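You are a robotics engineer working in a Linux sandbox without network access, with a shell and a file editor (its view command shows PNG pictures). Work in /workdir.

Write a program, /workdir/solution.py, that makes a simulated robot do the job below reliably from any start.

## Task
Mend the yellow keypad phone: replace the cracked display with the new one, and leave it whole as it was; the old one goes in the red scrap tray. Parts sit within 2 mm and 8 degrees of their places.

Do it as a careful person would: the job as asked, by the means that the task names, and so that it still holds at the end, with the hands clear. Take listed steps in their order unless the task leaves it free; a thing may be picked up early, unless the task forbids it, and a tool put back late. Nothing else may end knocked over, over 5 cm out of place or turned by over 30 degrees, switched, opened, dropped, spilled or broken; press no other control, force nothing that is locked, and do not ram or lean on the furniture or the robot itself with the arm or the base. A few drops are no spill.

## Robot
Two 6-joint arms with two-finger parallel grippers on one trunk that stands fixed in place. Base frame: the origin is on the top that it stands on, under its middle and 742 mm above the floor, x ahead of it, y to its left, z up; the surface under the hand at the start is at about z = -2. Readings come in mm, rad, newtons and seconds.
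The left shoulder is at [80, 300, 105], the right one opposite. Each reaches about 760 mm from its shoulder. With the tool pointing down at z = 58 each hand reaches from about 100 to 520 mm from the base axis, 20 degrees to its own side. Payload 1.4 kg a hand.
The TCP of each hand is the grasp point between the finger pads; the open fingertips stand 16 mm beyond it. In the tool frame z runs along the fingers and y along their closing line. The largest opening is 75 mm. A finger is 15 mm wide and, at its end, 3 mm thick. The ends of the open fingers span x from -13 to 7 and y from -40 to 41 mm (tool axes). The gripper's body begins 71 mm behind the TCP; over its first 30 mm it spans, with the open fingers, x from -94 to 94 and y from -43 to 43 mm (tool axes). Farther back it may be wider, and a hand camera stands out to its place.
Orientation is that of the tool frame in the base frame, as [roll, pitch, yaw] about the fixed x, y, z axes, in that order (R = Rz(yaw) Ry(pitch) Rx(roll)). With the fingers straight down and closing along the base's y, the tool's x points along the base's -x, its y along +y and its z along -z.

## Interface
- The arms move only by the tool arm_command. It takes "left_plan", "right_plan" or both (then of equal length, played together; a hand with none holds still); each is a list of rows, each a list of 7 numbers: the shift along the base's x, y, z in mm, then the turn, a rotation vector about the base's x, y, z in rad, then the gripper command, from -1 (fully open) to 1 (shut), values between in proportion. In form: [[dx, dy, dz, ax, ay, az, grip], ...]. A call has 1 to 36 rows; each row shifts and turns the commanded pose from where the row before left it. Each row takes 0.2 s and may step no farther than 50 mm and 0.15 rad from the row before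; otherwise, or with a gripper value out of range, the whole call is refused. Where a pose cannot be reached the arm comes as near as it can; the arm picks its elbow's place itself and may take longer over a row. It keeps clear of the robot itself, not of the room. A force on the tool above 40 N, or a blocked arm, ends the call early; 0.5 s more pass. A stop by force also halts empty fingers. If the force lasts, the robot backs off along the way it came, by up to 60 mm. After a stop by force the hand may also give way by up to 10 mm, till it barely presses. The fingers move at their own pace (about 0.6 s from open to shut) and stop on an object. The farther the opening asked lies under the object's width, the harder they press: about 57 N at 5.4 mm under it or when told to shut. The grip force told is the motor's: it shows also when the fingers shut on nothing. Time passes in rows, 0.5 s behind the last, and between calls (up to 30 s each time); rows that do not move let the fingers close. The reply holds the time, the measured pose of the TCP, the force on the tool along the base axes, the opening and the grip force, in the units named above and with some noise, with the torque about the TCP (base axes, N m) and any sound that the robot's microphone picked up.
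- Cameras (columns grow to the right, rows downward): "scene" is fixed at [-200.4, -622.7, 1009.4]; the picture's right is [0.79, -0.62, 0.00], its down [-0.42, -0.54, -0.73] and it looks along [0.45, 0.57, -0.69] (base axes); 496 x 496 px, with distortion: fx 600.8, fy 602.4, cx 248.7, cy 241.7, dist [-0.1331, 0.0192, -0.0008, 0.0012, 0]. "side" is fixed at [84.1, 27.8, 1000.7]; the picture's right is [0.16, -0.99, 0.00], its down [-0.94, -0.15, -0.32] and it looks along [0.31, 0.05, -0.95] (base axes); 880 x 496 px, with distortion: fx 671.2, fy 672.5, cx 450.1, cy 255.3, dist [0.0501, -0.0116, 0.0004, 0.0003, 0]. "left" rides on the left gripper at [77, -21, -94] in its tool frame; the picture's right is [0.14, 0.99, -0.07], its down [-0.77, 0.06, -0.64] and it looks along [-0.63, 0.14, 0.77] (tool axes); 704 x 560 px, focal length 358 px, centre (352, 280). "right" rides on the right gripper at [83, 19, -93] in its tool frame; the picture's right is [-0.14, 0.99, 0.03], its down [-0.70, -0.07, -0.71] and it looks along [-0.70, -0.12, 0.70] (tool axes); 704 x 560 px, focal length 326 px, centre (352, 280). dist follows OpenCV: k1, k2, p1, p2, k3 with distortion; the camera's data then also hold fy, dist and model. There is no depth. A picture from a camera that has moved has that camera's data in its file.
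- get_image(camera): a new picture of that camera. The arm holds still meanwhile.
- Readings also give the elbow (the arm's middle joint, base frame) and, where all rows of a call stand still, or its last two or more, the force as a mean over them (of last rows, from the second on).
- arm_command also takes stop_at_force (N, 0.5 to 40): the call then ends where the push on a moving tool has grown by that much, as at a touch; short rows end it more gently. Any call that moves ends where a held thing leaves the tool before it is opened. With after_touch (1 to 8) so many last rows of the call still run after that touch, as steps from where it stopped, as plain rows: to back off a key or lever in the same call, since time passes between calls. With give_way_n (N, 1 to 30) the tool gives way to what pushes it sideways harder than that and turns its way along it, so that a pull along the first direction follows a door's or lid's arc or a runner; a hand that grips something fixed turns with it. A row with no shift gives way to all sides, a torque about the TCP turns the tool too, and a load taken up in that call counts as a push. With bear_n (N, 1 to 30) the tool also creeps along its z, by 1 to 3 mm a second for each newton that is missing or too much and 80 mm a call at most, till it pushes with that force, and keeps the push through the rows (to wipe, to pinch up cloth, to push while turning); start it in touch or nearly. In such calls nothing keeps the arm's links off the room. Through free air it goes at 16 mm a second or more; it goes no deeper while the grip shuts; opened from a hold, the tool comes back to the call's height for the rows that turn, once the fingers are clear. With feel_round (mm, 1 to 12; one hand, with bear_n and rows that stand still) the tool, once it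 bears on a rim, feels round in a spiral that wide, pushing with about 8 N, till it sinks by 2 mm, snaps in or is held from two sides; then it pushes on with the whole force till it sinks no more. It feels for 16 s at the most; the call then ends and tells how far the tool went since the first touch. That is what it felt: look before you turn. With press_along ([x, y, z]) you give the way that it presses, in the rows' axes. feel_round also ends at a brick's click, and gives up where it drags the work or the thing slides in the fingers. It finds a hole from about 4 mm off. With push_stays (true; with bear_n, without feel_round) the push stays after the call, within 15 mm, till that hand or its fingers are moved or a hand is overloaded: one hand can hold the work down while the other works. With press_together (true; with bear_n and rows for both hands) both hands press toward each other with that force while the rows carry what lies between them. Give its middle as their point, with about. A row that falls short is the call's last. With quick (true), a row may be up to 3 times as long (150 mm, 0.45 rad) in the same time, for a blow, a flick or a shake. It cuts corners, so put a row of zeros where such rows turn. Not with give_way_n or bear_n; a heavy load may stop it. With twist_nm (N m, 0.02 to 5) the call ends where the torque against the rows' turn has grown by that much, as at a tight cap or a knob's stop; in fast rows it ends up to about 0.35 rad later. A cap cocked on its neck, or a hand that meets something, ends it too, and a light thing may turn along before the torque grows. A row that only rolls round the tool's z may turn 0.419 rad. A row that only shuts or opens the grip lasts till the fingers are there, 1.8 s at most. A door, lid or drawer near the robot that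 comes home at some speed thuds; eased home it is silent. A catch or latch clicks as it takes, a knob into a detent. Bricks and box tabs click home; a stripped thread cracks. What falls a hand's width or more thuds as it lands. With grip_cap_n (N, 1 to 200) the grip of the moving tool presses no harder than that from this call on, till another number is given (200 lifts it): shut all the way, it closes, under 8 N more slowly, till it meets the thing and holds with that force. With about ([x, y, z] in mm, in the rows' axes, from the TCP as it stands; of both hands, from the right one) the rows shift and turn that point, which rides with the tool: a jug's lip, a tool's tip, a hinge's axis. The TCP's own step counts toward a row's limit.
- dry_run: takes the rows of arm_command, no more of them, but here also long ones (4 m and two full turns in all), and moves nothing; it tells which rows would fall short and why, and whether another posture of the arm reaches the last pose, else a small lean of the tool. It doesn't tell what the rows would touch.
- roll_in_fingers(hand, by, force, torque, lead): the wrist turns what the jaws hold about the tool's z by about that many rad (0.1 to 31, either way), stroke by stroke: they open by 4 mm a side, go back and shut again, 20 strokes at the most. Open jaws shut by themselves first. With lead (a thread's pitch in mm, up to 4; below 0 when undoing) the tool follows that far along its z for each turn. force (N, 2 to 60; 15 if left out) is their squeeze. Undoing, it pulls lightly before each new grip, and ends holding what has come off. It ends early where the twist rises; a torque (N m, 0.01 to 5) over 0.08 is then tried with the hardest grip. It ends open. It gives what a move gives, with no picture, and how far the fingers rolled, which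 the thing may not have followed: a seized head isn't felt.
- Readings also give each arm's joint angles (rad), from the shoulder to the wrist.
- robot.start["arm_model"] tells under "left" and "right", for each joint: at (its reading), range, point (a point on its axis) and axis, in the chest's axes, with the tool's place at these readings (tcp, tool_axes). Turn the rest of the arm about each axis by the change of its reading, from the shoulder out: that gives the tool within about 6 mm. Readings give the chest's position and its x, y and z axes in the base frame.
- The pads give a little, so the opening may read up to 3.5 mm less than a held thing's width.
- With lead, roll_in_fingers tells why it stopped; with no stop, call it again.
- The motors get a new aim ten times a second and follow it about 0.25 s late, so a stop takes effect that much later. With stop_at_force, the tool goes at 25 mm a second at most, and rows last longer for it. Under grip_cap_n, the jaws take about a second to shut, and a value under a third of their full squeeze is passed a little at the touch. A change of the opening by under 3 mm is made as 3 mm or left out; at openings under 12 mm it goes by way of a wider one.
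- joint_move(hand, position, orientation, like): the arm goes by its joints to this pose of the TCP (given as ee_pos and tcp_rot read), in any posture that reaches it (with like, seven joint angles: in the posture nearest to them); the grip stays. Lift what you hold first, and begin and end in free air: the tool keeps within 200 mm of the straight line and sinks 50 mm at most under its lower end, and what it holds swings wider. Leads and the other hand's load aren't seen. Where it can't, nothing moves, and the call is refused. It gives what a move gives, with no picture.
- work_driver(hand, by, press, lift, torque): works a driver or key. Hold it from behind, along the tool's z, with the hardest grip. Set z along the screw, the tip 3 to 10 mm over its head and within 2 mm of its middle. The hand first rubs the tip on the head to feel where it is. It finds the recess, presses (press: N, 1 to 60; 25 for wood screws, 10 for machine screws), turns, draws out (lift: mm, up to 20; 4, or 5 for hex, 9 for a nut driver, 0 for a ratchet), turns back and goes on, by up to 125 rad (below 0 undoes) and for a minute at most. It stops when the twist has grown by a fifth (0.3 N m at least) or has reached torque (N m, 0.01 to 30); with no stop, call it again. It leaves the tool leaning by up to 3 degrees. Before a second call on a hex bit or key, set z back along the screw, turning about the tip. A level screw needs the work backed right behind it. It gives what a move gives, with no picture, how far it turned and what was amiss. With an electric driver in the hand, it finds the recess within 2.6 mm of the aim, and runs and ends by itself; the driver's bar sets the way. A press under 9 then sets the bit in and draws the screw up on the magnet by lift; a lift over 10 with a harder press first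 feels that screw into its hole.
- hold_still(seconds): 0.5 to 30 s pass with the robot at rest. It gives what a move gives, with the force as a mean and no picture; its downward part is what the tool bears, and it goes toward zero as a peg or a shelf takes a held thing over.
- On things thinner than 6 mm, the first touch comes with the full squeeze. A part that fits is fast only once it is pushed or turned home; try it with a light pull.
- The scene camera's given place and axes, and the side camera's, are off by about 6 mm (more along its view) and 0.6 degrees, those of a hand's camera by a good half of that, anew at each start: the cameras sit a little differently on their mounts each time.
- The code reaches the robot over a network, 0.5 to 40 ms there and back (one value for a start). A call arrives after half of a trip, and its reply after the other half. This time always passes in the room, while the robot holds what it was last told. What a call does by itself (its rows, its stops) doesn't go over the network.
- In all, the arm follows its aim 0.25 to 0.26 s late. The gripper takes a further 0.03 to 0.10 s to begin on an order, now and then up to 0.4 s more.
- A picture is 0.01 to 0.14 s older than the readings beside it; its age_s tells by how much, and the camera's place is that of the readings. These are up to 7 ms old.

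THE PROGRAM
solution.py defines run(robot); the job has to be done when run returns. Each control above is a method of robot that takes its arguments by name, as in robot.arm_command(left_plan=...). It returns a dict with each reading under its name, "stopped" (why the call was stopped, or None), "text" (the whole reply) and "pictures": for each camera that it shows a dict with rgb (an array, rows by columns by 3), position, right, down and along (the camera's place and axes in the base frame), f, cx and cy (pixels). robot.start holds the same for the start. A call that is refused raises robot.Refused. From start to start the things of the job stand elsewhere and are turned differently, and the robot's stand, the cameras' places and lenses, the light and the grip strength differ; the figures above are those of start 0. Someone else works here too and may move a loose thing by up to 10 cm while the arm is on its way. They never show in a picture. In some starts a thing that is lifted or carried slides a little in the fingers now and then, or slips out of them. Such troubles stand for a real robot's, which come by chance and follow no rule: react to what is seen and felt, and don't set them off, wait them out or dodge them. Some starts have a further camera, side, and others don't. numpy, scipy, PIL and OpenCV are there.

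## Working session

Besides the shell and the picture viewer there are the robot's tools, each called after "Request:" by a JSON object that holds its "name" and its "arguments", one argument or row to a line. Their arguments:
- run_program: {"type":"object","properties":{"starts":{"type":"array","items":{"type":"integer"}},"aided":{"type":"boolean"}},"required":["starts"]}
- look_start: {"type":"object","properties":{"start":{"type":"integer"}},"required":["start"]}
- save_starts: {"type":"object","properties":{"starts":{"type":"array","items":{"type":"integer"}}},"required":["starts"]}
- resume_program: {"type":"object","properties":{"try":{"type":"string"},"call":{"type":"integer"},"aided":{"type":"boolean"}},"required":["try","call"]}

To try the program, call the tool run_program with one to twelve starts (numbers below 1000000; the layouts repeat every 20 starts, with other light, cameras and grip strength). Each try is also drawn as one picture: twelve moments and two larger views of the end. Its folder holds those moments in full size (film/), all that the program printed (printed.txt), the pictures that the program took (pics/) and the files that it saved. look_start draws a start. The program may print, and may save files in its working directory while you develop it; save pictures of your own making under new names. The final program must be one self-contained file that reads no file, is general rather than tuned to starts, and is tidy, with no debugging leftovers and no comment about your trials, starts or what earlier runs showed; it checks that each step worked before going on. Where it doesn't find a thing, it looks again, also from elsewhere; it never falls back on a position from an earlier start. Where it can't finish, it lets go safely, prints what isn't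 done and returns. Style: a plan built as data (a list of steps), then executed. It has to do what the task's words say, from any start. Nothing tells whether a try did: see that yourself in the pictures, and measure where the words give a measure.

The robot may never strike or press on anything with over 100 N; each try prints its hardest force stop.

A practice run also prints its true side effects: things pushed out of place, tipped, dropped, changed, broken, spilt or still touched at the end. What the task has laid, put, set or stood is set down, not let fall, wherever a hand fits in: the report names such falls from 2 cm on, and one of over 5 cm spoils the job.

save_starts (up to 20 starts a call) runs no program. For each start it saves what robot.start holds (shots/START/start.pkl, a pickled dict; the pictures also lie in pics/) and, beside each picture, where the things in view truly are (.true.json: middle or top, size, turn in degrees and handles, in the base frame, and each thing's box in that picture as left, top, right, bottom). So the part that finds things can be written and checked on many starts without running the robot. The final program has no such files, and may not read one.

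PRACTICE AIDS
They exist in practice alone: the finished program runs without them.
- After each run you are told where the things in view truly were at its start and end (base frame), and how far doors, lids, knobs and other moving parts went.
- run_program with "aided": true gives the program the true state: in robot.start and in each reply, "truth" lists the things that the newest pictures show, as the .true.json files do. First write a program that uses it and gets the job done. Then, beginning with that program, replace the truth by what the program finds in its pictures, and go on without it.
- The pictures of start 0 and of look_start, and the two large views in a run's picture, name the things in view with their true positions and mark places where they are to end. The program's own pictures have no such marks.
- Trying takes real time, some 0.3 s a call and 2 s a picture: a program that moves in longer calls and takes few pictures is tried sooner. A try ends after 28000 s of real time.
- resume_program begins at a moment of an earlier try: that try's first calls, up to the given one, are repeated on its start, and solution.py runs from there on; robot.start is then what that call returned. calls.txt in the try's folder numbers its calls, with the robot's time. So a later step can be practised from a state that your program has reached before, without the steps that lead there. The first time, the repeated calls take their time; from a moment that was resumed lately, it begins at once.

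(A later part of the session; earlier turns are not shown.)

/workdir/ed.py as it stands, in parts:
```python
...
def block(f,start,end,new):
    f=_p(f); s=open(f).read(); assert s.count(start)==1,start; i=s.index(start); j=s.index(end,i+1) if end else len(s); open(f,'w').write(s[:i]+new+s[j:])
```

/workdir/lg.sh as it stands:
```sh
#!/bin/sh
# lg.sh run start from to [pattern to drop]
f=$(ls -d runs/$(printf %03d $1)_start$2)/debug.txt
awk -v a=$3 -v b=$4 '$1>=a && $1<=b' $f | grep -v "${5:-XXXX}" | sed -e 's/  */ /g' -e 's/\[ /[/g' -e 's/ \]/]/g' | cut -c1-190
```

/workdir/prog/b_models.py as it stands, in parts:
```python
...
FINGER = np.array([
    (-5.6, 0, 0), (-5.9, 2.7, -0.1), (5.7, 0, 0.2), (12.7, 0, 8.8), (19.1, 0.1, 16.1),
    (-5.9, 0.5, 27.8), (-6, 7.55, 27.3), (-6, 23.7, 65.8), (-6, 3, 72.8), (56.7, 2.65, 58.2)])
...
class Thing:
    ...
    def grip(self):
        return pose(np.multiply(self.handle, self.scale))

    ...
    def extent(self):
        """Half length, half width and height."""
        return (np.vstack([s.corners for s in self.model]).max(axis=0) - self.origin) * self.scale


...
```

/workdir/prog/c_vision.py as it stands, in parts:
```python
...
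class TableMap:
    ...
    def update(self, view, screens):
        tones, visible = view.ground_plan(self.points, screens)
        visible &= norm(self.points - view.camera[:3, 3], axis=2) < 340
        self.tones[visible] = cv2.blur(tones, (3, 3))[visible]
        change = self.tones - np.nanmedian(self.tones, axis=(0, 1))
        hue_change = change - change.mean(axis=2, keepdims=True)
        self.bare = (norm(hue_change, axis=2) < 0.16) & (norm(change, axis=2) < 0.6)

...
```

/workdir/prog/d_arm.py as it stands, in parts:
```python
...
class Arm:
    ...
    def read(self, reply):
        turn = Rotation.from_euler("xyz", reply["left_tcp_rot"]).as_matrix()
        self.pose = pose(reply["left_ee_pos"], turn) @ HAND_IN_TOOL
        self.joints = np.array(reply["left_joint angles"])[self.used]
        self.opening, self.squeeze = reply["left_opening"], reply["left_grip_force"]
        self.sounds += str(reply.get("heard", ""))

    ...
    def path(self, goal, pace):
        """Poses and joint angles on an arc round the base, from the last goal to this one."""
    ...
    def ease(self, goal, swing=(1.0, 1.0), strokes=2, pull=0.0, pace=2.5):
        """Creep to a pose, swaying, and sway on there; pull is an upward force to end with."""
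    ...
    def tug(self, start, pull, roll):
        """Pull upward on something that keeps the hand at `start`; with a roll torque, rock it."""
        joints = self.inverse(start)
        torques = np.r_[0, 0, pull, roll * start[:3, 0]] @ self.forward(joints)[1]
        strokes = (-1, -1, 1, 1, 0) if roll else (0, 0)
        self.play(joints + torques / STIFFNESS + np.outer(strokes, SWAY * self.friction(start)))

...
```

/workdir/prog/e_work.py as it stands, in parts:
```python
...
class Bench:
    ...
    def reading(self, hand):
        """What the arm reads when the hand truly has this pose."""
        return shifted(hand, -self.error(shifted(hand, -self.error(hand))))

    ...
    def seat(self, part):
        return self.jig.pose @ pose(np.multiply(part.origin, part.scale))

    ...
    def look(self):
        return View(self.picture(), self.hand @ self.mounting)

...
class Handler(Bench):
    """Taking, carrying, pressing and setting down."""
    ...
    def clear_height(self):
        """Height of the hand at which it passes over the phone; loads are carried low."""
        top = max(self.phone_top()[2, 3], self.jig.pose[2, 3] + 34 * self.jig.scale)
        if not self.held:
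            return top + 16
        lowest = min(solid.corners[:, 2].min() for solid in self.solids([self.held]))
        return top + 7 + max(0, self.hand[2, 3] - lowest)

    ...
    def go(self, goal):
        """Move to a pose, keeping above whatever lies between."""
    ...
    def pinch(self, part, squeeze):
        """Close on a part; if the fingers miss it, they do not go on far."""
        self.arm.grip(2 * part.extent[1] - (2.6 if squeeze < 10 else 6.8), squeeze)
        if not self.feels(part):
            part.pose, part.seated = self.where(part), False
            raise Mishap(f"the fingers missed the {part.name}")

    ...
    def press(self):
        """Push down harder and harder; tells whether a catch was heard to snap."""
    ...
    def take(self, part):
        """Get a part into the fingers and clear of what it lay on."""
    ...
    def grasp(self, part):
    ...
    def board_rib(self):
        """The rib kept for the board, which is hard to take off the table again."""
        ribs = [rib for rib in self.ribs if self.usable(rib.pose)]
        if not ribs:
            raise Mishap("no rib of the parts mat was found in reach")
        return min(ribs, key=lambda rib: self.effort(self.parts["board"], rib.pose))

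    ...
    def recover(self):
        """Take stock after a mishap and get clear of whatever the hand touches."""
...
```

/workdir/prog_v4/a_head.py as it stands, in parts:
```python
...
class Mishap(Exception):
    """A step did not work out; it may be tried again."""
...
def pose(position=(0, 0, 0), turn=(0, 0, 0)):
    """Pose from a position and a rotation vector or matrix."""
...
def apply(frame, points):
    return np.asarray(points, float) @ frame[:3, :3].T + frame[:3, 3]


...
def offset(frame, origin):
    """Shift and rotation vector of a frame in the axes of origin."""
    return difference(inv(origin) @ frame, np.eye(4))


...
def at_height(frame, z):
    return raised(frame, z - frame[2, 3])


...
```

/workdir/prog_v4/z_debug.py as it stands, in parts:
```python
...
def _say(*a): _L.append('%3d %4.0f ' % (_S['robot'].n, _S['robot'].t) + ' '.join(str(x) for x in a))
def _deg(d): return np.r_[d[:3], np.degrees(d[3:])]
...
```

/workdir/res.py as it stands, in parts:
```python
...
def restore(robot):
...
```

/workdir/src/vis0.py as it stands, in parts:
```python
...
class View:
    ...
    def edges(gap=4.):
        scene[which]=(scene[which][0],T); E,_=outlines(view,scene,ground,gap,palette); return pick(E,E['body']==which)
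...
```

View /workdir/tmp/m.png

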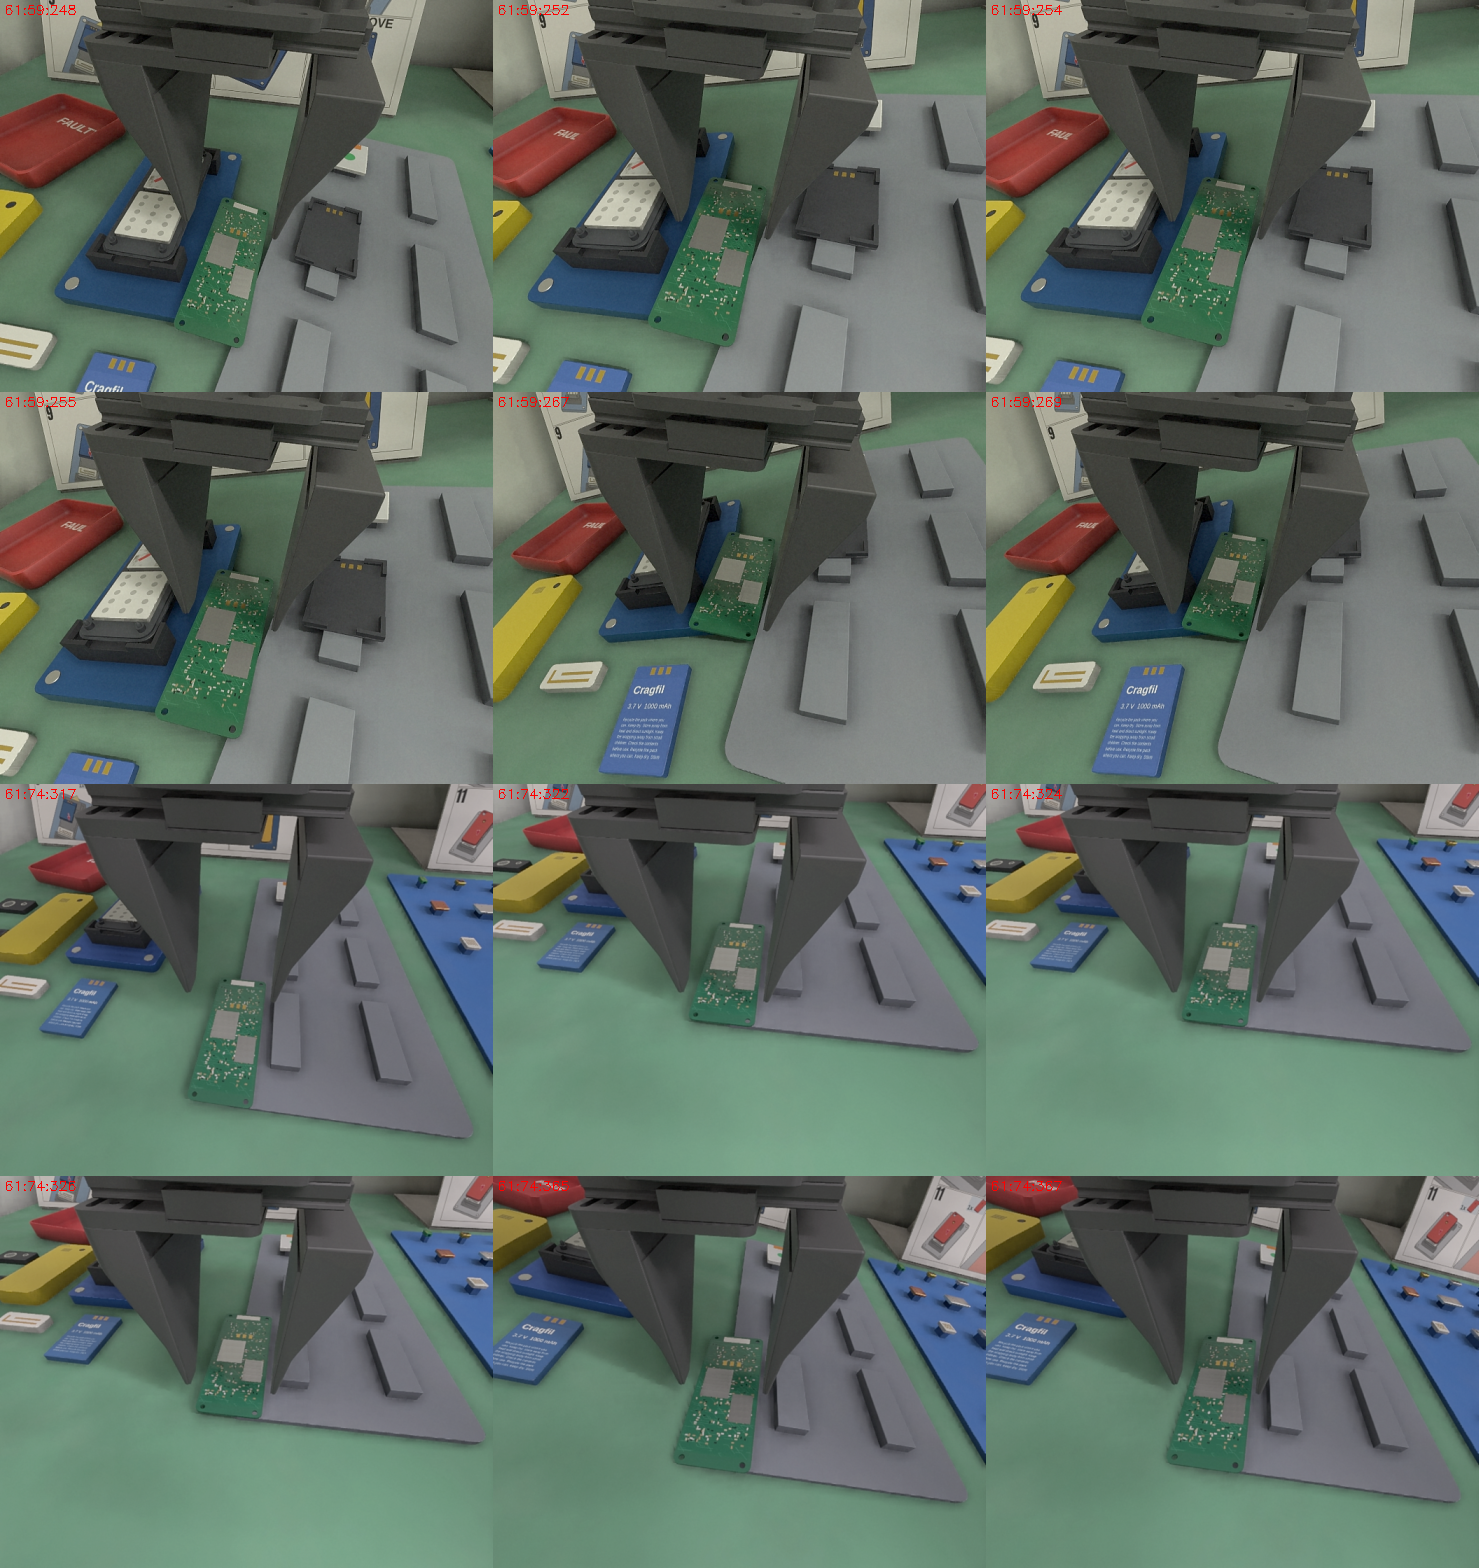

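```bash
cd /workdir && cat > tmp/slips.py <<'E'
import glob,re,os
for d in sorted(glob.glob('runs/0[3-9]*_start*')):
    f=d+'/debug.txt'
    if not os.path.exists(f): continue
    L=open(f).read().split('\n')
    if not L or 'calibrate' not in L[0]: continue
    step='';sub='';out=[]
    for l in L:
        w=l.split()
        if len(w)>2 and w[2]=='==': step=' '.join(w[3:])
        if len(w)>2 and w[2] in('grasp','lift','set_down','hover','place','bed_down','press','release','unsnap','parted'): sub=w[2]
        if 'MISHAP' in l and ('left the tool' in l or 'slipped' in l): out.append(f'{step}/{sub}@{w[1]}')
    print(d[5:].replace('_start',':'),out[:4] if out else '', end='\n' if out else ' ')
E
python tmp/slips.py; grep -l "113" runs/*/printed.txt | head; ls runs/061_start59; cat exp/common.py; ls exp
```

```text
030:1  030:12  030:15  030:3  030:4  030:9  031:4  032:4  032:6  032:9  033:4  033:6  033:9  034:1  034:12 ['park board/lift@598', 'park board/lift@621', 'park board/lift@643']
034:4  034:9  035:1  035:9  036:1 ['park speaker/unsnap@1839', 'park speaker/unsnap@1896', 'snap_on cradle/unsnap@1979', 'park cradle/unsnap@2124']
036:6  037:12 ['park cradle/unsnap@388', 'snap_on speaker/lift@1212', 'snap_on speaker/lift@1384', 'snap_on speaker/lift@1426']
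037:13 ['mount board/lift@626']
037:3 ['lay_in new display/lift@563']
037:5  050:23  051:20 ['park cradle/unsnap@317', 'park cradle/lift@510']
051:21 ['park cradle/unsnap@315']
051:22  051:24 ['park cradle/unsnap@350']
051:26  051:27  051:28  051:29  053:21  053:26 ['park board/lift@540']
053:28  053:30  053:31  053:34  053:35  054:25  054:32 ['mount board/lift@692']
054:33 ['scrap cracked display/set_down@537']
054:36  054:37 ['lay_in new display/lift@740', 'lay_in new display/lift@971']
054:38  054:39 ['lay_in new display/lift@613', 'mount board/lift@696']
054:46  054:50 ['park cradle/lift@400']
054:51  055:40  055:41  055:42  055:43  055:44  055:47  055:48 ['snap_on cover/place@1663']
055:49  055:54 ['park cradle/lift@401', 'park cradle/lift@450', 'park cradle/grasp@534', 'park cradle/lift@560']
055:55 ['park battery/set_down@178']
055:57  055:66  061:45 ['lay_in new display/lift@546']
061:52  061:53  061:56  061:58  061:59 ['park board/place@436']
061:60 ['park cradle/lift@393', 'park cradle/lift@442', 'park cradle/lift@510']
061:68  061:69 ['park board/place@460']
061:70  061:74 ['park cradle/lift@443', 'park board/set_down@595', 'park board/bed_down@629', 'park board/bed_down@659']
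061:75 ['mount battery/lift@936']
runs/002_start0/printed.txt
runs/056_start48/printed.txt
calls.txt
debug.txt
film
film.png
log.pkl
pics
printed.txt
solution.py

def wrench(j, rest, w, strokes=2, swing=1.0):
    a = j.arm; q = a.inverse(rest); dq = a.forward(q)[1].T @ np.asarray(w, float) / STIFFNESS
    sw = np.outer(swing * (-1.) ** np.arange(strokes), SWAY * a.friction(rest))
    a.sounds = ''; a.goal = rest; a.play([*np.repeat(q + dq + sw, 2, axis=0), q + dq])
    r = j.robot.log[-1][2]
    return np.r_[r['left_contact_force'], r['left_wrist_torque']]
def truth(j):
    T = {}
    for cam in ('left',):
        T.update({t['name']: t for t in j.robot.get_image(camera=cam).get('truth', []) if 'centre' in t})
    return {k.split()[-2 if 'module' in k else -1]: round(T[k]['centre'][2], 1) for k in T if k in ('keypad phone front', 'yellow phone cover', 'antenna module', 'speaker module', 'long circuit board', 'battery cradle', 'blue phone battery')}

_D = dict(armed=False, rng=np.random.default_rng(1))
def arm_drop(j, share=None):
    _D.update(armed=True, share=share)
    if 'on' in _D: return
    _D['on'] = 1; a = j.arm; travel, send = a.travel, a.send
    _D['rng'] = np.random.default_rng(int(abs(j.jig.pose[0, 3]) * 1000))
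    def travel2(goal, **k):
        if not (_D['armed'] and j.held and not j.held.load and distance(goal, a.goal) > 55): return travel(goal, **k)
        _D['armed'] = False; before = a.commanded @ inv(HAND_IN_TOOL)
        def send2(rows, **o):
            share = _D['share'] or _D['rng'].uniform(0.1, 0.95); n = max(1, int(round(share * (len(rows) - 3))))
            g = float(1 - 2 * (a.opening + 8) / FULL_OPENING)
            rows = rows[:n] + [rows[n][:6] + [g]]; c = before
            for r in rows: c = shifted(c, np.array(r[:6]))
            a.send = send; send(rows + [[0, 0, 0, 0, 0, 0, g]] + [[0, 0, 0, 0, 0, 0, 1]] * 4); a.commanded = c @ HAND_IN_TOOL; a.goal = a.pose
            _say('DROP', j.held.name, np.round(offset(j.where(j.held), j.jig.pose)[:3]))
            raise Mishap('DROP')
        a.send = send2; travel(goal, **k)
    a.travel = travel2
common.py
e1.py
e10.py
e11.py
e2.py
e3.py
e4.py
e5.py
e6.py
e7.py
e8.py
e9.py
```

```bash
cd /workdir && cp -r prog prog_v5 && head -40 exp/e8.py exp/e9.py | cut -c1-220; cat exp.sh build.sh ed.py
```

```text
==> exp/e8.py <==
def run(robot):
    j, step = restore(robot); P = j.parts
    for rep in range(2):
        for verb, name in (('park', 'battery'), ('park', 'cradle'), ('snap_on', 'cradle'), ('mount', 'battery')):
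            if not attempt(j, verb + ' ' + name, lambda: getattr(j, verb)(P[name])): return
            if rep == 0 and verb == 'park' and name == 'cradle':
                j.arm.grip(75)
                for x, y, z in ((0, 0, 15), (30, 0, 15), (50, 25, 15), (50, -25, 15), (10, 30, 15)):
                    j.travel(P['cradle'].pose @ pose((x, y, z + 8))); j.look()
ATTEMPTS = 3

==> exp/e9.py <==
import re
def run(robot):
    a=Arm(robot); T=inv(HAND_IN_TOOL); first=True
    for z in (0,45):
      for yaw in (-15,0,15):
        out=[]
        for y in range(-100,301,40):
            g=pose((260,y,z),(0,0,np.radians(yaw))); s=difference(g@T,a.pose@T)
            r=robot.dry_run(left_plan=[[*map(float,s),-1]]+[[-7,0,0,0,0,0,-1]]*35)
            if first: print(r['text'][:300]); first=False
            m=[int(x) for x in re.findall(r'rows? (\d+)',r['text'])]; m=[x for x in m if x>1]
            out.append(260-7*(min(m)-1) if m else None)
        print(z,yaw,out)
#!/bin/sh
cd /workdir; cat prog/[a-e]_*.py exp/common.py exp/$1.py prog/z_debug.py > solution.py; python -c "import ast;ast.parse(open('solution.py').read())"
#!/bin/sh
cd /workdir; cat prog/[a-e]_*.py > solution.py
[ "$1" = final ] || cat prog/z_debug.py >> solution.py
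python -c "import ast;ast.parse(open('solution.py').read())"
import os
def _p(f): return '/workdir/prog/'+os.path.basename(f)
def sub(f,a,b):
    f=_p(f); s=open(f).read(); assert s.count(a)==1,(s.count(a),a); open(f,'w').write(s.replace(a,b))
def block(f,start,end,new):
    f=_p(f); s=open(f).read(); assert s.count(start)==1,start; i=s.index(start); j=s.index(end,i+1) if end else len(s); open(f,'w').write(s[:i]+new+s[j:])
```

```bash
cd /workdir && cat > tmp/t.py <<'E'
from ed import *
block('e_work.py','    def bed_down(self, part):','    def press(self):','''    def bear(self, reading, force):
        """Lean on what the fingertips touch, with the hand turned as in this reading."""
        self.arm.ease(at_height(reading, self.arm.pose[2, 3]), pull=-force, strokes=4, pace=5)

    def bed_down(self, part):
        """Stand both fingertips on what is beside a thin part, and slide them up to its edges."""
        rest, grounds = self.arm.goal, []
        for side in (1, -1):
            self.bear(rest @ pose(turn=(-0.07 * side, 0, 0)), 5)
            tip = (FINGER[:3] + (0, self.arm.opening / 2, 0)) * (1, side, 1)
            grounds.append(apply(inv(part.pose) @ self.hand, tip)[:, 2].min())
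        rest = rest @ pose(turn=((grounds[0] - grounds[1]) / self.arm.opening, 0, 0))
        _say('  grounds', np.round(grounds, 2))
        self.bear(rest, 4)
        self.arm.tug(self.arm.goal, -13, 0)
        _say('  planted', _deg(offset(self.hand, part.pose)))
        self.pinch(part, 9)
        _say('  closed', _deg(offset(self.hand, part.pose)))
        self.bear(rest, 20)
        _say('  pressed', _deg(offset(self.hand, part.pose)))

''')
E
python - < tmp/t.py
cat > exp/e12.py <<'E'
def run(robot):
    j, step = restore(robot); p = j.parts['board']; rng = np.random.default_rng(SEED); out = []
    for rep in range(REPS):
        n = 0
        for n in range(1, 7):
            try:
                if n > 1: j.recover()
                _say('==', 'take', rep, n); j.take(p); break
            except Mishap as e: pass
        else:
            out.append('FAIL'); break
        out.append(n)
        try:
            s = rng.uniform(0.2, 1.0); a, b = j.seat(p), j.board_rib().pose
            spot = pose((1 - s) * a[:3, 3] + s * b[:3, 3] + np.r_[rng.uniform(-15, 15, 2), 0], (j.jig.pose @ pose(turn=(0, 0, rng.uniform(-.1, .1))))[:3, :3])
            j.go(at_height(spot @ inv(j.hold), j.clear_height()))
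            j.arm.grip(j.arm.opening + 8); j.arm.grip(30)
        except Mishap: out.append('lost')
        j.recover()
    print(out)
SEED, REPS = 1, 6
E
python res.py 61 59 248 e12
```

```text
('park', 'board') None 248
```

Request:
{"name": "resume_program", "arguments": {
  "try": "061_start59",
  "call": 248
}}

```text
start 59: the program ran to its end; ended at 1244 s after 308 calls; force stops 0; side effects: kp board is still touched; picture: runs/062_start59/film.png
truly, at the start (base frame, mm): new display middle [366.0, -32.0, 6.0], turned -104.0 degrees; yellow phone cover middle [283.0, 113.0, 26.0], turned -92.0 degrees; red scrap tray top [353.0, 254.0, -2.0], turned -111.0 degrees; phone earpiece middle [387.0, -306.0, 8.0], turned -92.0 degrees; front camera middle [388.0, -263.0, 8.0], turned -92.0 degrees; rear camera middle [385.0, -350.0, 9.0], turned -92.0 degrees; red scrap tray middle [353.0, 254.0, 4.0], turned -111.0 degrees; headphone jack middle [390.0, -222.0, 8.0], turned -92.0 degrees; large shield middle [329.0, -265.0, 7.0], turned -92.0 degrees; small main board middle [327.0, -331.0, 7.0], turned -92.0 degrees; small shield middle [331.0, -218.0, 7.0], turned -92.0 degrees; sim reader middle [266.0, -261.0, 8.0], turned -92.0 degrees; blue parts mat middle [275.0, -282.0, 0.0], turned -92.0 degrees; memory card reader middle [267.0, -217.0, 8.0], turned -92.0 degrees; vibration motor middle [212.0, -259.0, 8.0], turned -92.0 degrees; small phone frame middle [209.0, -329.0, 8.0], turned -92.0 degrees
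truly, at the end (base frame, mm): new display middle [366.0, -31.0, 6.0], turned -104.0 degrees; long circuit board middle [194.0, 54.0, -1.0], turned -94.0 degrees; blue phone battery middle [161.0, 107.0, -3.0], turned -92.0 degrees; keypad phone front middle [283.0, 113.0, 21.0], turned -92.0 degrees; speaker module middle [112.0, 115.0, -3.0], turned -92.0 degrees; antenna module middle [184.0, 166.0, -3.0], turned -92.0 degrees; battery cradle middle [274.0, -4.0, 6.0], turned -104.0 degrees; yellow phone cover middle [226.0, 235.0, 1.0], turned -92.0 degrees; cracked display middle [303.0, 112.0, 21.0], turned -92.0 degrees; red scrap tray top [353.0, 254.0, -2.0], turned -111.0 degrees; phone earpiece middle [387.0, -306.0, 8.0], turned -92.0 degrees; front camera middle [388.0, -263.0, 8.0], turned -92.0 degrees; grey parts mat middle [267.0, -37.0, -1.0], turned -104.0 degrees; rear camera middle [385.0, -350.0, 9.0], turned -92.0 degrees; headphone jack middle [390.0, -222.0, 8.0], turned -92.0 degrees; large shield middle [329.0, -265.0, 7.0], turned -92.0 degrees
['FAIL']
```

```bash
cd /workdir && ./lg.sh 62 59 0 400 'settle\|travel\|recover\|approach\|grasp\|lowered\|see \[.*\] hand \[\|see hand\|grip 16\|bed_down\|grip 4' | sed -e 's/see \[[^]]*\]/see/' | head -90
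```

```text
 1 0 == take 0 1
 4 450 drag from [-34. -53. 8. 11. 0. -4.] 12.0 by [-0. -6.] 12.0
 4 450 grip_for [8.11 0. -1.6] False
 8 461 see hand-part [8.12 -1.29 8.03 -0.46 0.16 -0.06]
 12 479 grounds [-4.18 0.2]
 14 486 planted [8.64 -1.8 -2.64 -5.82 0.16 0.43]
 15 487 grip 36.0 36.1
 15 487 !! MISHAP the fingers missed the board 
 18 493 == take 0 2
 21 495 drag from [-35. -52. 8. 12. 0. -3.] 12.0 by [-0. -6.] 12.0
 21 495 grip_for [24.33 -0. -1.6] False
 25 504 see hand-part [24.07 -0.44 9.33 -0.78 0.24 0.09]
 29 522 grounds [-4.57 0.29]
 31 529 planted [24.36 -2.06 -2.54 -6.63 0.93 0.07]
 32 530 grip 36.0 35.5
 32 530 !! MISHAP the fingers missed the board 
 35 536 == take 0 3
 39 540 drag from [-34. -52. 8. 11. 0. -4.] 12.0 by [-0. -6.] 12.0
 51 569 drag from [-35. -58. 7. 9. 0. -4.] 12.0 by [16. -1.] 12.0
 51 569 grip_for [-1.89 0. -1.6] False
 54 576 see hand-part [-1.09 0.04 6.96 -0.23 0.4 0.18]
 56 580 see hand-part [-1.74 -0.38 9.6 0.06 -0.03 -0.11]
 60 598 grounds [-3.84 -1.14]
 62 604 planted [-1.8 -0.57 -2.24 -3.47 0.41 0.16]
 63 606 grip 36.0 37.8
 63 606 !! MISHAP the fingers missed the board 
 66 612 == take 0 4
 69 614 drag from [-35. -56. 8. 9. 0. -5.] 12.0 by [16. -4.] 12.0
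 73 622 see hand [-34.94 -57.11 20.62 -0.31 -0.16 -4.46] bias [-0.67 -0.16 1.37 0.78 -1.54 4.54]
 83 648 drag from [-31. -64. 3. -6. 1. -1.] 1.5 by [32. -11.] 12.0
 88 658 see hand [-30.76 -63.93 15.66 0.06 0.02 -0.83] bias [-0.63 0.18 1.2 0.68 -1.53 4.57]
100 692 drag from [-27. -65. 3. -6. 1. -1.] 3.0 by [38. -9.] 12.0
105 703 see hand [-28. -65.26 16.71 0.03 0.01 -1.15] bias [-1.2 -0.69 1.15 0.74 -1.49 4.47]
118 740 drag from [-25. -65. 3. -6. 1. -1.] 4.5 by [8. -10.] 12.0
123 751 see hand [-25.68 -65.25 15.93 0.17 0.11 -1.51] bias [-1.35 -0.58 1.17 0.73 -1.48 4.4]
131 774 grip_for [-1.89 -0.75 -1.6] False
135 782 see hand-part [-1.88 0.45 10.88 0.13 0.22 -0.02]
137 792 !! MISHAP something keeps the fingers from the board 
139 795 grip 52.5 52.5
140 798 == take 0 5
143 801 drag from [-24. -66. 3. -6. 1. -2.] 4.5 by [-39. 3.] 12.0
147 809 see hand [-23.52 -66.67 16.31 -0.18 0.01 -1.65] bias [-1.12 -0.88 1.15 0.77 -1.62 4.43]
158 843 LOST board [0.98, 0.23, 0.28, 0.27, 0.22, 0.44, 0.5, 0.4, 0.35]
158 843 spot board 0.82 0.98 [-37.72 -65.05 4.03 -6.56 1.57 -0.48]
160 848 drag from [-37. -65. 3. -6. 1. -0.] 3.0 by [-39. 3.] 12.0
164 856 see hand [-37.62 -64.43 16.37 0.19 0.17 -0.19] bias [0.16 -0.27 0.9 0.77 -1.55 4.64]
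175 890 LOST board [0.98, 0.25, 0.23, 0.33, 0.26, 0.53, 0.49, 0.44, 0.35]
175 890 spot board 0.84 0.98 [-53.51 -64.31 3.88 -6.82 1.45 0.31]
177 895 drag from [-53. -64. 3. -6. 1. 0.] 1.5 by [24. -10.] 12.0
181 903 see hand [-52.75 -63.85 17.22 -0.01 -0.19 0.27] bias [-0.15 -0.56 0.97 0.79 -1.55 4.69]
193 934 drag from [-50. -65. 4. -7. 1. 0.] 3.0 by [-39. 3.] 12.0
197 942 see hand [-49.03 -65.81 17.32 -0.14 -0.11 0.28] bias [-0.87 -0.72 0.67 0.84 -1.39 4.47]
211 982 grip_for [8.11 -1.2 -1.6] False
214 988 see hand-part [6.97 0.46 11.19 0.04 0.13 -0.15]
216 992 see hand-part [8.49 -1.22 11.44 0.1 -0.16 -0.15]
218 1002 !! MISHAP something keeps the fingers from the board 
220 1005 grip 52.5 52.5
221 1008 == take 0 6
224 1011 drag from [-64. -66. 4. -7. 2. 1.] 3.0 by [-39. 3.] 12.0
228 1019 see hand [-62.8 -66.26 17.97 -0.07 -0.08 0.79] bias [-0.94 -0.9 0.52 0.78 -1.53 4.4]
243 1060 drag from [-69. -64. 4. -7. 2. 2.] 1.5 by [-39. 0.] 12.0
247 1068 see hand [-68.52 -63.11 16.17 0.06 0.04 2.29] bias [-1.04 -1.12 0.81 0.79 -1.53 4.47]
261 1108 drag from [-76. -63. 4. -7. 2. 1.] 4.5 by [-39. 1.] 12.0
265 1116 see hand [-75.96 -63.19 17.18 0.04 0.07 1.2] bias [-0.17 -0.65 0.82 0.8 -1.56 4.7]
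277 1154 LOST board [0.9, 0.26, 0.38, 0.27, 0.26, 0.41, 0.58, 0.51, 0.35]
277 1154 spot board 0.95 0.95 [-84.73 -63.13 4.5 0. 0. 0.94]
279 1160 drag from [-84. -63. 4. 0. 0. 1.] 6.0 by [-39. 2.] 12.0
283 1168 see hand [-85.57 -62.21 16.88 0.13 0.13 1.07] bias [-0.35 -1.08 0.81 0.8 -1.56 4.69]
294 1202 LOST board [0.93, 0.16, 0.35, 0.21, 0.21, 0.39, 0.45, 0.44, 0.42]
294 1202 spot board 0.9 0.93 [-87.49 -63.24 4.59 0. 0. 1.03]
296 1208 grip_for [-1.89 1.2 -1.6] False
299 1214 see hand-part [-1.93 1.71 10.63 0.24 -0.14 -0.14]
303 1232 grounds [-5.69 -1.29]
305 1239 planted [-0.39 3.93 -3.93 -5.16 0.02 0.14]
306 1240 grip 36.0 37.0
306 1240 closed [-0.16 2.42 -3.73 -5.57 -0.06 0.02]
307 1242 pressed [-0.13 2.46 -4.52 -6.15 -0.19 0.07]
308 1244 grip 31.8 35.1
308 1244 !! MISHAP the fingers missed the board 
```

```bash
cd /workdir && cat > exp/e13.py <<'E'
V = {}
def bed_down(self, part):
    rest, grounds = self.arm.goal, []
    for side in (1, -1):
        self.bear(rest @ pose(turn=(-V['d'] * side, 0, 0)), 5)
        tip = (FINGER[:3] + (0, self.arm.opening / 2, 0)) * (1, side, 1)
        grounds.append(apply(inv(part.pose) @ self.hand, tip)[:, 2].min())
    rest = rest @ pose(turn=(V['g'] * (grounds[0] - grounds[1]) / self.arm.opening, 0, 0))
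    self.bear(rest, V['F'] - 9)
    self.arm.tug(self.arm.goal, -V['F'], 0)
    def tips(): return np.round([apply(inv(part.pose) @ self.hand, (0, s * self.arm.opening / 2, 0))[1:] for s in (1, -1)], 1).ravel()
    _say('  X grounds', np.round(grounds, 2), 'planted', tips(), self.robot.log[-1][2]['left_contact_force'])
    self.look()
    o = []
    for sq in (4.5, 7.5, 12, 22):
        self.arm.grip(2 * part.extent[1] - (2.6 if sq < 5 else 6.8), sq); o.append((self.arm.opening, self.arm.squeeze))
        if sq < 5: self.look(); t = tips()
        if self.arm.opening < 2 * part.extent[1] - 2: break
    _say('  X', V, o, t)
    raise Mishap('next')
Handler.bed_down = bed_down
def run(robot):
    j, step = restore(robot); p = j.parts['board']
    for v in VARS:
        V.update(zip('dgF', v)); p.misses = 0
        try: j.grasp(p)
        except Mishap: j.recover()
VARS = [(0.07, 0.6, 13), (0.07, 0.6, 22), (0.07, 0, 22), (0.07, 1, 22), (0.07, 0.3, 13)]
E
python res.py 61 59 248 e13
```

```text
('park', 'board') None 248
```

Request:
{"name": "resume_program", "arguments": {
  "try": "061_start59",
  "call": 248
}}

```text
start 59: the program ran to its end; ended at 673 s after 106 calls; force stops 0; side effects: none; picture: runs/063_start59/film.png
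truly, at the start (base frame, mm): new display middle [366.0, -32.0, 6.0], turned -104.0 degrees; yellow phone cover middle [283.0, 113.0, 26.0], turned -92.0 degrees; red scrap tray top [353.0, 254.0, -2.0], turned -111.0 degrees; phone earpiece middle [387.0, -306.0, 8.0], turned -92.0 degrees; front camera middle [388.0, -263.0, 8.0], turned -92.0 degrees; rear camera middle [385.0, -350.0, 9.0], turned -92.0 degrees; red scrap tray middle [353.0, 254.0, 4.0], turned -111.0 degrees; headphone jack middle [390.0, -222.0, 8.0], turned -92.0 degrees; large shield middle [329.0, -265.0, 7.0], turned -92.0 degrees; small main board middle [327.0, -331.0, 7.0], turned -92.0 degrees; small shield middle [331.0, -218.0, 7.0], turned -92.0 degrees; sim reader middle [266.0, -261.0, 8.0], turned -92.0 degrees; blue parts mat middle [275.0, -282.0, 0.0], turned -92.0 degrees; memory card reader middle [267.0, -217.0, 8.0], turned -92.0 degrees; vibration motor middle [212.0, -259.0, 8.0], turned -92.0 degrees; small phone frame middle [209.0, -329.0, 8.0], turned -92.0 degrees
truly, at the end (base frame, mm): new display middle [366.0, -29.0, 6.0], turned -105.0 degrees; key mat middle [261.0, 114.0, 21.0], turned -92.0 degrees; long circuit board middle [247.0, 57.0, 2.0], turned -97.0 degrees; blue phone battery middle [161.0, 107.0, -3.0], turned -92.0 degrees; keypad phone front middle [283.0, 113.0, 21.0], turned -92.0 degrees; speaker module middle [112.0, 115.0, -3.0], turned -92.0 degrees; antenna module middle [184.0, 166.0, -3.0], turned -92.0 degrees; battery cradle middle [275.0, -2.0, 6.0], turned -104.0 degrees; yellow phone cover middle [226.0, 235.0, 1.0], turned -92.0 degrees; cracked display middle [303.0, 112.0, 21.0], turned -92.0 degrees; red scrap tray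 top [353.0, 254.0, -2.0], turned -111.0 degrees; grey parts mat middle [267.0, -34.0, -1.0], turned -105.0 degrees; phone earpiece middle [387.0, -306.0, 8.0], turned -92.0 degrees; front camera middle [388.0, -263.0, 8.0], turned -92.0 degrees; rear camera middle [385.0, -350.0, 9.0], turned -92.0 degrees; headphone jack middle [390.0, -222.0, 8.0], turned -92.0 degrees
```

```bash
cd /workdir && ./lg.sh 63 59 0 400 | grep " X \|drag\|grip_for\|HEARD\|Error"
```

```text
 4 450 drag from [-34. -53. 8. 11. 0. -4.] 12.0 by [-0. -6.] 12.0
 4 450 grip_for [8.11 -0. -1.6] False
 14 485 X grounds [-4.45 0.11] planted [20.2 -4.2 -24.4 -1.2] [-0.8, 1.0, 7.6]
 20 489 X {'d': 0.07, 'g': 0.6, 'F': 13} [(38.0, 21.6), (38.2, 6.4), (38.2, 10.7), (37.8, 21.3)] [18. -3.9 -19.9 -1.6]
 26 498 drag from [-34. -52. 8. 11. 0. -4.] 12.0 by [-0. -6.] 12.0
 26 498 grip_for [16.22 0. -1.6] False
 36 530 X grounds [-3.82 0.61] planted [19.4 -4. -26. -0.9] [-0.7, 1.6, 15.3]
 42 539 X {'d': 0.07, 'g': 0.6, 'F': 22} [(40.7, 3.7), (38.2, 9.1), (38.2, 8.1), (37.8, 20.4)] [15.9 -4.1 -24.7 -1.1]
 49 550 drag from [-34. -56. 7. 9. 0. -4.] 12.0 by [-0. -3.] 12.0
 49 550 grip_for [-0. 0. -1.6] False
 58 579 X grounds [-3.46 -0.23] planted [19.8 -2.1 -25.7 -1.5] [-3.1, 3.3, 14.9]
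 64 583 X {'d': 0.07, 'g': 0, 'F': 22} [(38.2, 8.0), (38.2, 8.2), (38.2, 7.8), (37.8, 19.9)] [14.7 -2.5 -23.5 -1.8]
 70 592 drag from [-35. -61. 7. 8. 0. -4.] 12.0 by [0. 3.] 12.0
 70 592 grip_for [-1.89 0. -1.6] False
 79 622 X grounds [-2.79 -0.56] planted [21.7 -3.2 -24.3 -0.9] [-2.4, 0.3, 17.6]
 82 624 X {'d': 0.07, 'g': 1, 'F': 22} [(35.1, 3.1)] [21.3 -3. -13.8 -2.2]
 88 633 drag from [-34. -58. 7. 8. 0. -5.] 12.0 by [-0. -3.] 12.0
 88 633 grip_for [-1.89 0. -1.6] False
 97 663 X grounds [-3.05 -0.87] planted [21.1 -2.6 -24.5 -1.7] [1.4, -1.0, 7.5]
103 667 X {'d': 0.07, 'g': 0.3, 'F': 13} [(38.2, 8.1), (38.2, 8.3), (38.2, 8.5), (37.8, 20.8)] [20.1 -2.4 -18.1 -2.1]
```

```bash
cd /workdir && sed -i 's/^VARS = .*/Handler.make_room = lambda *a: None\nVARS = [(0.05, 0, 13), (0.05, 1, 13), (0.05, 0, 20), (0.05, 1, 20), (0.05, 0, 13), (0.05, 1, 13), (0.05, 0, 20), (0.05, 1, 20)]/' exp/e13.py && grep -n "drag\|grip_for" runs/061_start69/debug.txt | cut -c1-100; python res.py 61 69 308 e13
```

```text
218:260  467   drag from [-18. -65.   6.  14.  -0.  -0.] 10.5 by [8. 3.] 12.0
219:260  467   grip_for [26.55  0.38 -1.6 ] False
235:275  505   drag from [-18. -67.   0.   0.   0.  -0.] 0.0 by [42. -0.] 12.0
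246:291  551   drag from [ 34. -69.   0.   0.   0.  -0.] 1.5 by [42.  2.] 12.0
258:308  599   drag from [ 86. -68.   0.   0.   0.  -1.] 12.0 by [24.  3.] 12.0
259:308  599   grip_for [17.7 -0.  -1.6] False
('park', 'board') None 308
```

Request:
{"name": "resume_program", "arguments": {
  "try": "061_start69",
  "call": 308
}}

```text
start 69: the program ran to its end; ended at 963 s after 164 calls; force stops 0; side effects: none; picture: runs/064_start69/film.png
truly, at the start (base frame, mm): new display middle [341.0, 113.0, 10.0], turned -79.0 degrees; yellow phone cover middle [227.0, 232.0, 31.0], turned -76.0 degrees; red scrap tray top [275.0, 414.0, 1.0], turned -74.0 degrees; leaflet middle [503.0, 254.0, 123.0], turned -78.0 degrees; small main board middle [393.0, -188.0, 10.0], turned -76.0 degrees; rear camera middle [451.0, -193.0, 11.0], turned -76.0 degrees; small phone frame middle [285.0, -218.0, 10.0], turned -76.0 degrees; phone earpiece middle [439.0, -146.0, 10.0], turned -76.0 degrees; blue parts mat middle [330.0, -149.0, 3.0], turned -76.0 degrees; large shield middle [374.0, -116.0, 10.0], turned -76.0 degrees; sim reader middle [315.0, -129.0, 10.0], turned -76.0 degrees; front camera middle [427.0, -98.0, 10.0], turned -76.0 degrees; vibration motor middle [266.0, -142.0, 10.0], turned -76.0 degrees; grey parts mat middle [254.0, 66.0, 3.0], turned -79.0 degrees; leaflet middle [649.0, -288.0, 123.0], turned -75.0 degrees; red scrap tray middle [275.0, 414.0, 8.0], turned -74.0 degrees
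truly, at the end (base frame, mm): new display middle [341.0, 113.0, 10.0], turned -79.0 degrees; key mat middle [204.0, 226.0, 26.0], turned -76.0 degrees; long circuit board middle [332.0, 190.0, -2.0], turned -73.0 degrees; blue phone battery middle [142.0, 78.0, 11.0], turned -79.0 degrees; keypad phone front middle [227.0, 232.0, 27.0], turned -76.0 degrees; speaker module middle [231.0, 33.0, 11.0], turned -79.0 degrees; antenna module middle [262.0, 37.0, 11.0], turned -79.0 degrees; battery cradle middle [115.0, 157.0, -1.0], turned -76.0 degrees; yellow phone cover middle [156.0, 15.0, 8.0], turned -79.0 degrees; cracked display middle [248.0, 237.0, 26.0], turned -76.0 degrees; red scrap tray top [275.0, 414.0, 1.0], turned -74.0 degrees; grey parts mat middle [254.0, 66.0, 3.0], turned -79.0 degrees; small main board middle [393.0, -188.0, 10.0], turned -76.0 degrees; rear camera middle [451.0, -193.0, 11.0], turned -76.0 degrees; small phone frame middle [285.0, -218.0, 10.0], turned -76.0 degrees; leaflet middle [503.0, 254.0, 123.0], turned -78.0 degrees
```

```bash
cd /workdir && ./lg.sh 64 69 0 400 | grep " X \|grip_for\|HEARD\|Error\|MISHAP" | grep -v next; python res.py 61 74 317 e13
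```

```text
 4 602 grip_for [17.7 0. -1.6] False
 15 635 X grounds [-1.33 -1.72] planted [24.3 -1.9 -22.8 -2.1] [-0.5, -1.2, 8.3]
 21 644 X {'d': 0.05, 'g': 0, 'F': 13} [(44.9, 3.7), (41.7, 3.8), (41.2, 10.3), (40.9, 21.0)] [23.4 -2. -21.5 -2.2]
 28 654 grip_for [8.85 0. -1.6] False
 37 681 X grounds [-1.34 -1.86] planted [25.3 -2.1 -23.6 -2.5] [-1.6, -0.3, 8.8]
 43 689 X {'d': 0.05, 'g': 1, 'F': 13} [(46.6, 4.1), (41.5, 7.8), (41.5, 8.1), (41.1, 19.9)] [24. -2.2 -22.6 -2.6]
 49 698 grip_for [8.85 0. -1.6] False
 58 726 X grounds [-1.36 -1.81] planted [25.9 -2.5 -23. -2.8] [-1.4, -0.5, 16.0]
 64 739 X {'d': 0.05, 'g': 0, 'F': 20} [(47.2, 7.0), (47.2, 7.4), (47.2, 7.7), (41.1, 21.7)] [26. -2.5 -21.2 -2.9]
 70 748 grip_for [8.85 0. -1.6] False
 79 776 X grounds [-1.14 -1.72] planted [25.2 -2.6 -23.6 -3.] [-2.8, -0.4, 17.1]
 85 789 X {'d': 0.05, 'g': 1, 'F': 20} [(47.2, 7.9), (47.2, 8.2), (47.2, 7.9), (41.2, 17.6)] [24.5 -2.5 -22.7 -3.]
 91 798 grip_for [8.85 0. -1.6] False
100 826 X grounds [-1.07 -1.56] planted [26.3 -2. -22.7 -2.3] [-1.7, 0.8, 9.1]
106 834 X {'d': 0.05, 'g': 0, 'F': 13} [(46.6, 4.2), (41.5, 7.5), (41.5, 7.5), (40.9, 20.3)] [25.5 -2. -21.1 -2.3]
112 843 grip_for [8.85 0. -1.6] False
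122 874 X grounds [-0.98 -1.63] planted [24.9 -1.8 -24.1 -2.4] [-3.0, 1.0, 7.4]
128 882 X {'d': 0.05, 'g': 1, 'F': 13} [(44.2, 4.0), (41.5, 7.5), (41.2, 10.8), (40.9, 21.2)] [21.9 -1.8 -22.3 -2.2]
134 891 grip_for [8.85 0. -1.6] False
144 922 X grounds [-1.09 -1.43] planted [26. -2.4 -22.8 -2.5] [-1.2, -1.1, 16.7]
150 931 X {'d': 0.05, 'g': 0, 'F': 20} [(46.4, 3.6), (41.5, 8.4), (41.5, 8.0), (41.2, 19.9)] [25.5 -2.4 -20.9 -2.9]
156 940 grip_for [0. 0. -1.6] False
161 956 !! MISHAP something keeps the fingers from the board 
('park', 'board') None 317
```

Request:
{"name": "resume_program", "arguments": {
  "try": "061_start74",
  "call": 317
}}

```text
start 74: the program ran to its end; ended at 882 s after 134 calls; force stops 0; side effects: none; picture: runs/065_start74/film.png
truly, at the start (base frame, mm): new display middle [423.0, -89.0, 11.0], turned -95.0 degrees; keypad phone front middle [375.0, 73.0, 25.0], turned -96.0 degrees; yellow phone cover middle [375.0, 73.0, 29.0], turned -96.0 degrees; red scrap tray top [490.0, 190.0, 1.0], turned -108.0 degrees; large shield middle [395.0, -306.0, 10.0], turned -96.0 degrees; small shield middle [401.0, -255.0, 10.0], turned -96.0 degrees; front camera middle [458.0, -309.0, 11.0], turned -96.0 degrees; headphone jack middle [463.0, -264.0, 11.0], turned -96.0 degrees; sim reader middle [328.0, -296.0, 10.0], turned -96.0 degrees; memory card reader middle [333.0, -249.0, 10.0], turned -96.0 degrees; phone earpiece middle [453.0, -356.0, 11.0], turned -96.0 degrees; small main board middle [388.0, -377.0, 10.0], turned -96.0 degrees; blue parts mat middle [336.0, -320.0, 3.0], turned -96.0 degrees; rear camera middle [448.0, -403.0, 11.0], turned -96.0 degrees; red scrap tray middle [490.0, 190.0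, 8.0], turned -108.0 degrees; small phone frame middle [263.0, -365.0, 11.0], turned -96.0 degrees
truly, at the end (base frame, mm): new display middle [422.0, -88.0, 11.0], turned -92.0 degrees; key mat middle [352.0, 76.0, 24.0], turned -96.0 degrees; long circuit board middle [238.0, -47.0, 2.0], turned -96.0 degrees; blue phone battery middle [255.0, 86.0, 0.0], turned -97.0 degrees; keypad phone front middle [375.0, 73.0, 25.0], turned -96.0 degrees; speaker module middle [393.0, 232.0, 0.0], turned -97.0 degrees; antenna module middle [272.0, 145.0, 0.0], turned -96.0 degrees; battery cradle middle [322.0, 231.0, -1.0], turned -96.0 degrees; yellow phone cover middle [354.0, 166.0, 4.0], turned -96.0 degrees; red scrap tray top [490.0, 190.0, 1.0], turned -108.0 degrees; large shield middle [395.0, -306.0, 10.0], turned -96.0 degrees; small shield middle [401.0, -255.0, 10.0], turned -96.0 degrees; front camera middle [458.0, -309.0, 11.0], turned -96.0 degrees; headphone jack middle [463.0, -264.0, 11.0], turned -96.0 degrees; sim reader middle [328.0, -296.0, 10.0], turned -96.0 degrees; memory card reader middle [333.0, -249.0, 10.0], turned -96.0 degrees
```

```bash
cd /workdir && ./lg.sh 65 74 0 400 | grep " X \|grip_for\|HEARD\|Error\|MISHAP" | grep -v next
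```

```text
 4 606 grip_for [-32.54 0. -1.6] False
 14 636 X grounds [-3.42 -0.93] planted [23.3 -1.4 -21.8 -1.6] [-2.4, 2.5, 8.0]
 20 640 X {'d': 0.05, 'g': 0, 'F': 13} [(38.0, 22.4), (38.4, 6.9), (38.4, 10.9), (38.0, 21.5)] [17.3 -1.9 -20.7 -1.7]
 27 651 grip_for [-32.54 0. -1.6] False
 37 682 X grounds [-2.4 0.06] planted [22.2 -4.2 -23.7 -1.7] [-1.7, -0.2, 6.3]
 43 687 X {'d': 0.05, 'g': 1, 'F': 13} [(38.4, 7.1), (38.4, 6.5), (38.4, 11.2), (38.0, 22.0)] [17.7 -4.3 -20.6 -2.1]
 50 698 grip_for [-32.54 0. -1.6] False
 56 715 !! MISHAP something keeps the fingers from the board 
 63 726 grip_for [-32.54 -0. -1.6] False
 69 744 !! MISHAP something keeps the fingers from the board 
 76 754 grip_for [-32.54 -0. -1.6] False
 82 772 !! MISHAP something keeps the fingers from the board 
 89 783 grip_for [-32.54 -0. -1.6] False
 95 801 !! MISHAP something keeps the fingers from the board 
102 812 grip_for [-32.54 0. -1.6] False
112 842 X grounds [-3.16 -0.78] planted [25.2 -2.6 -19.7 -2.4] [-1.8, 4.4, 15.8]
118 846 X {'d': 0.05, 'g': 0, 'F': 20} [(38.4, 7.7), (38.4, 7.9), (38.4, 11.3), (38.0, 21.9)] [18.6 -3.4 -19.8 -2.9]
125 858 grip_for [-32.54 0. -1.6] False
131 875 !! MISHAP something keeps the fingers from the board 
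```

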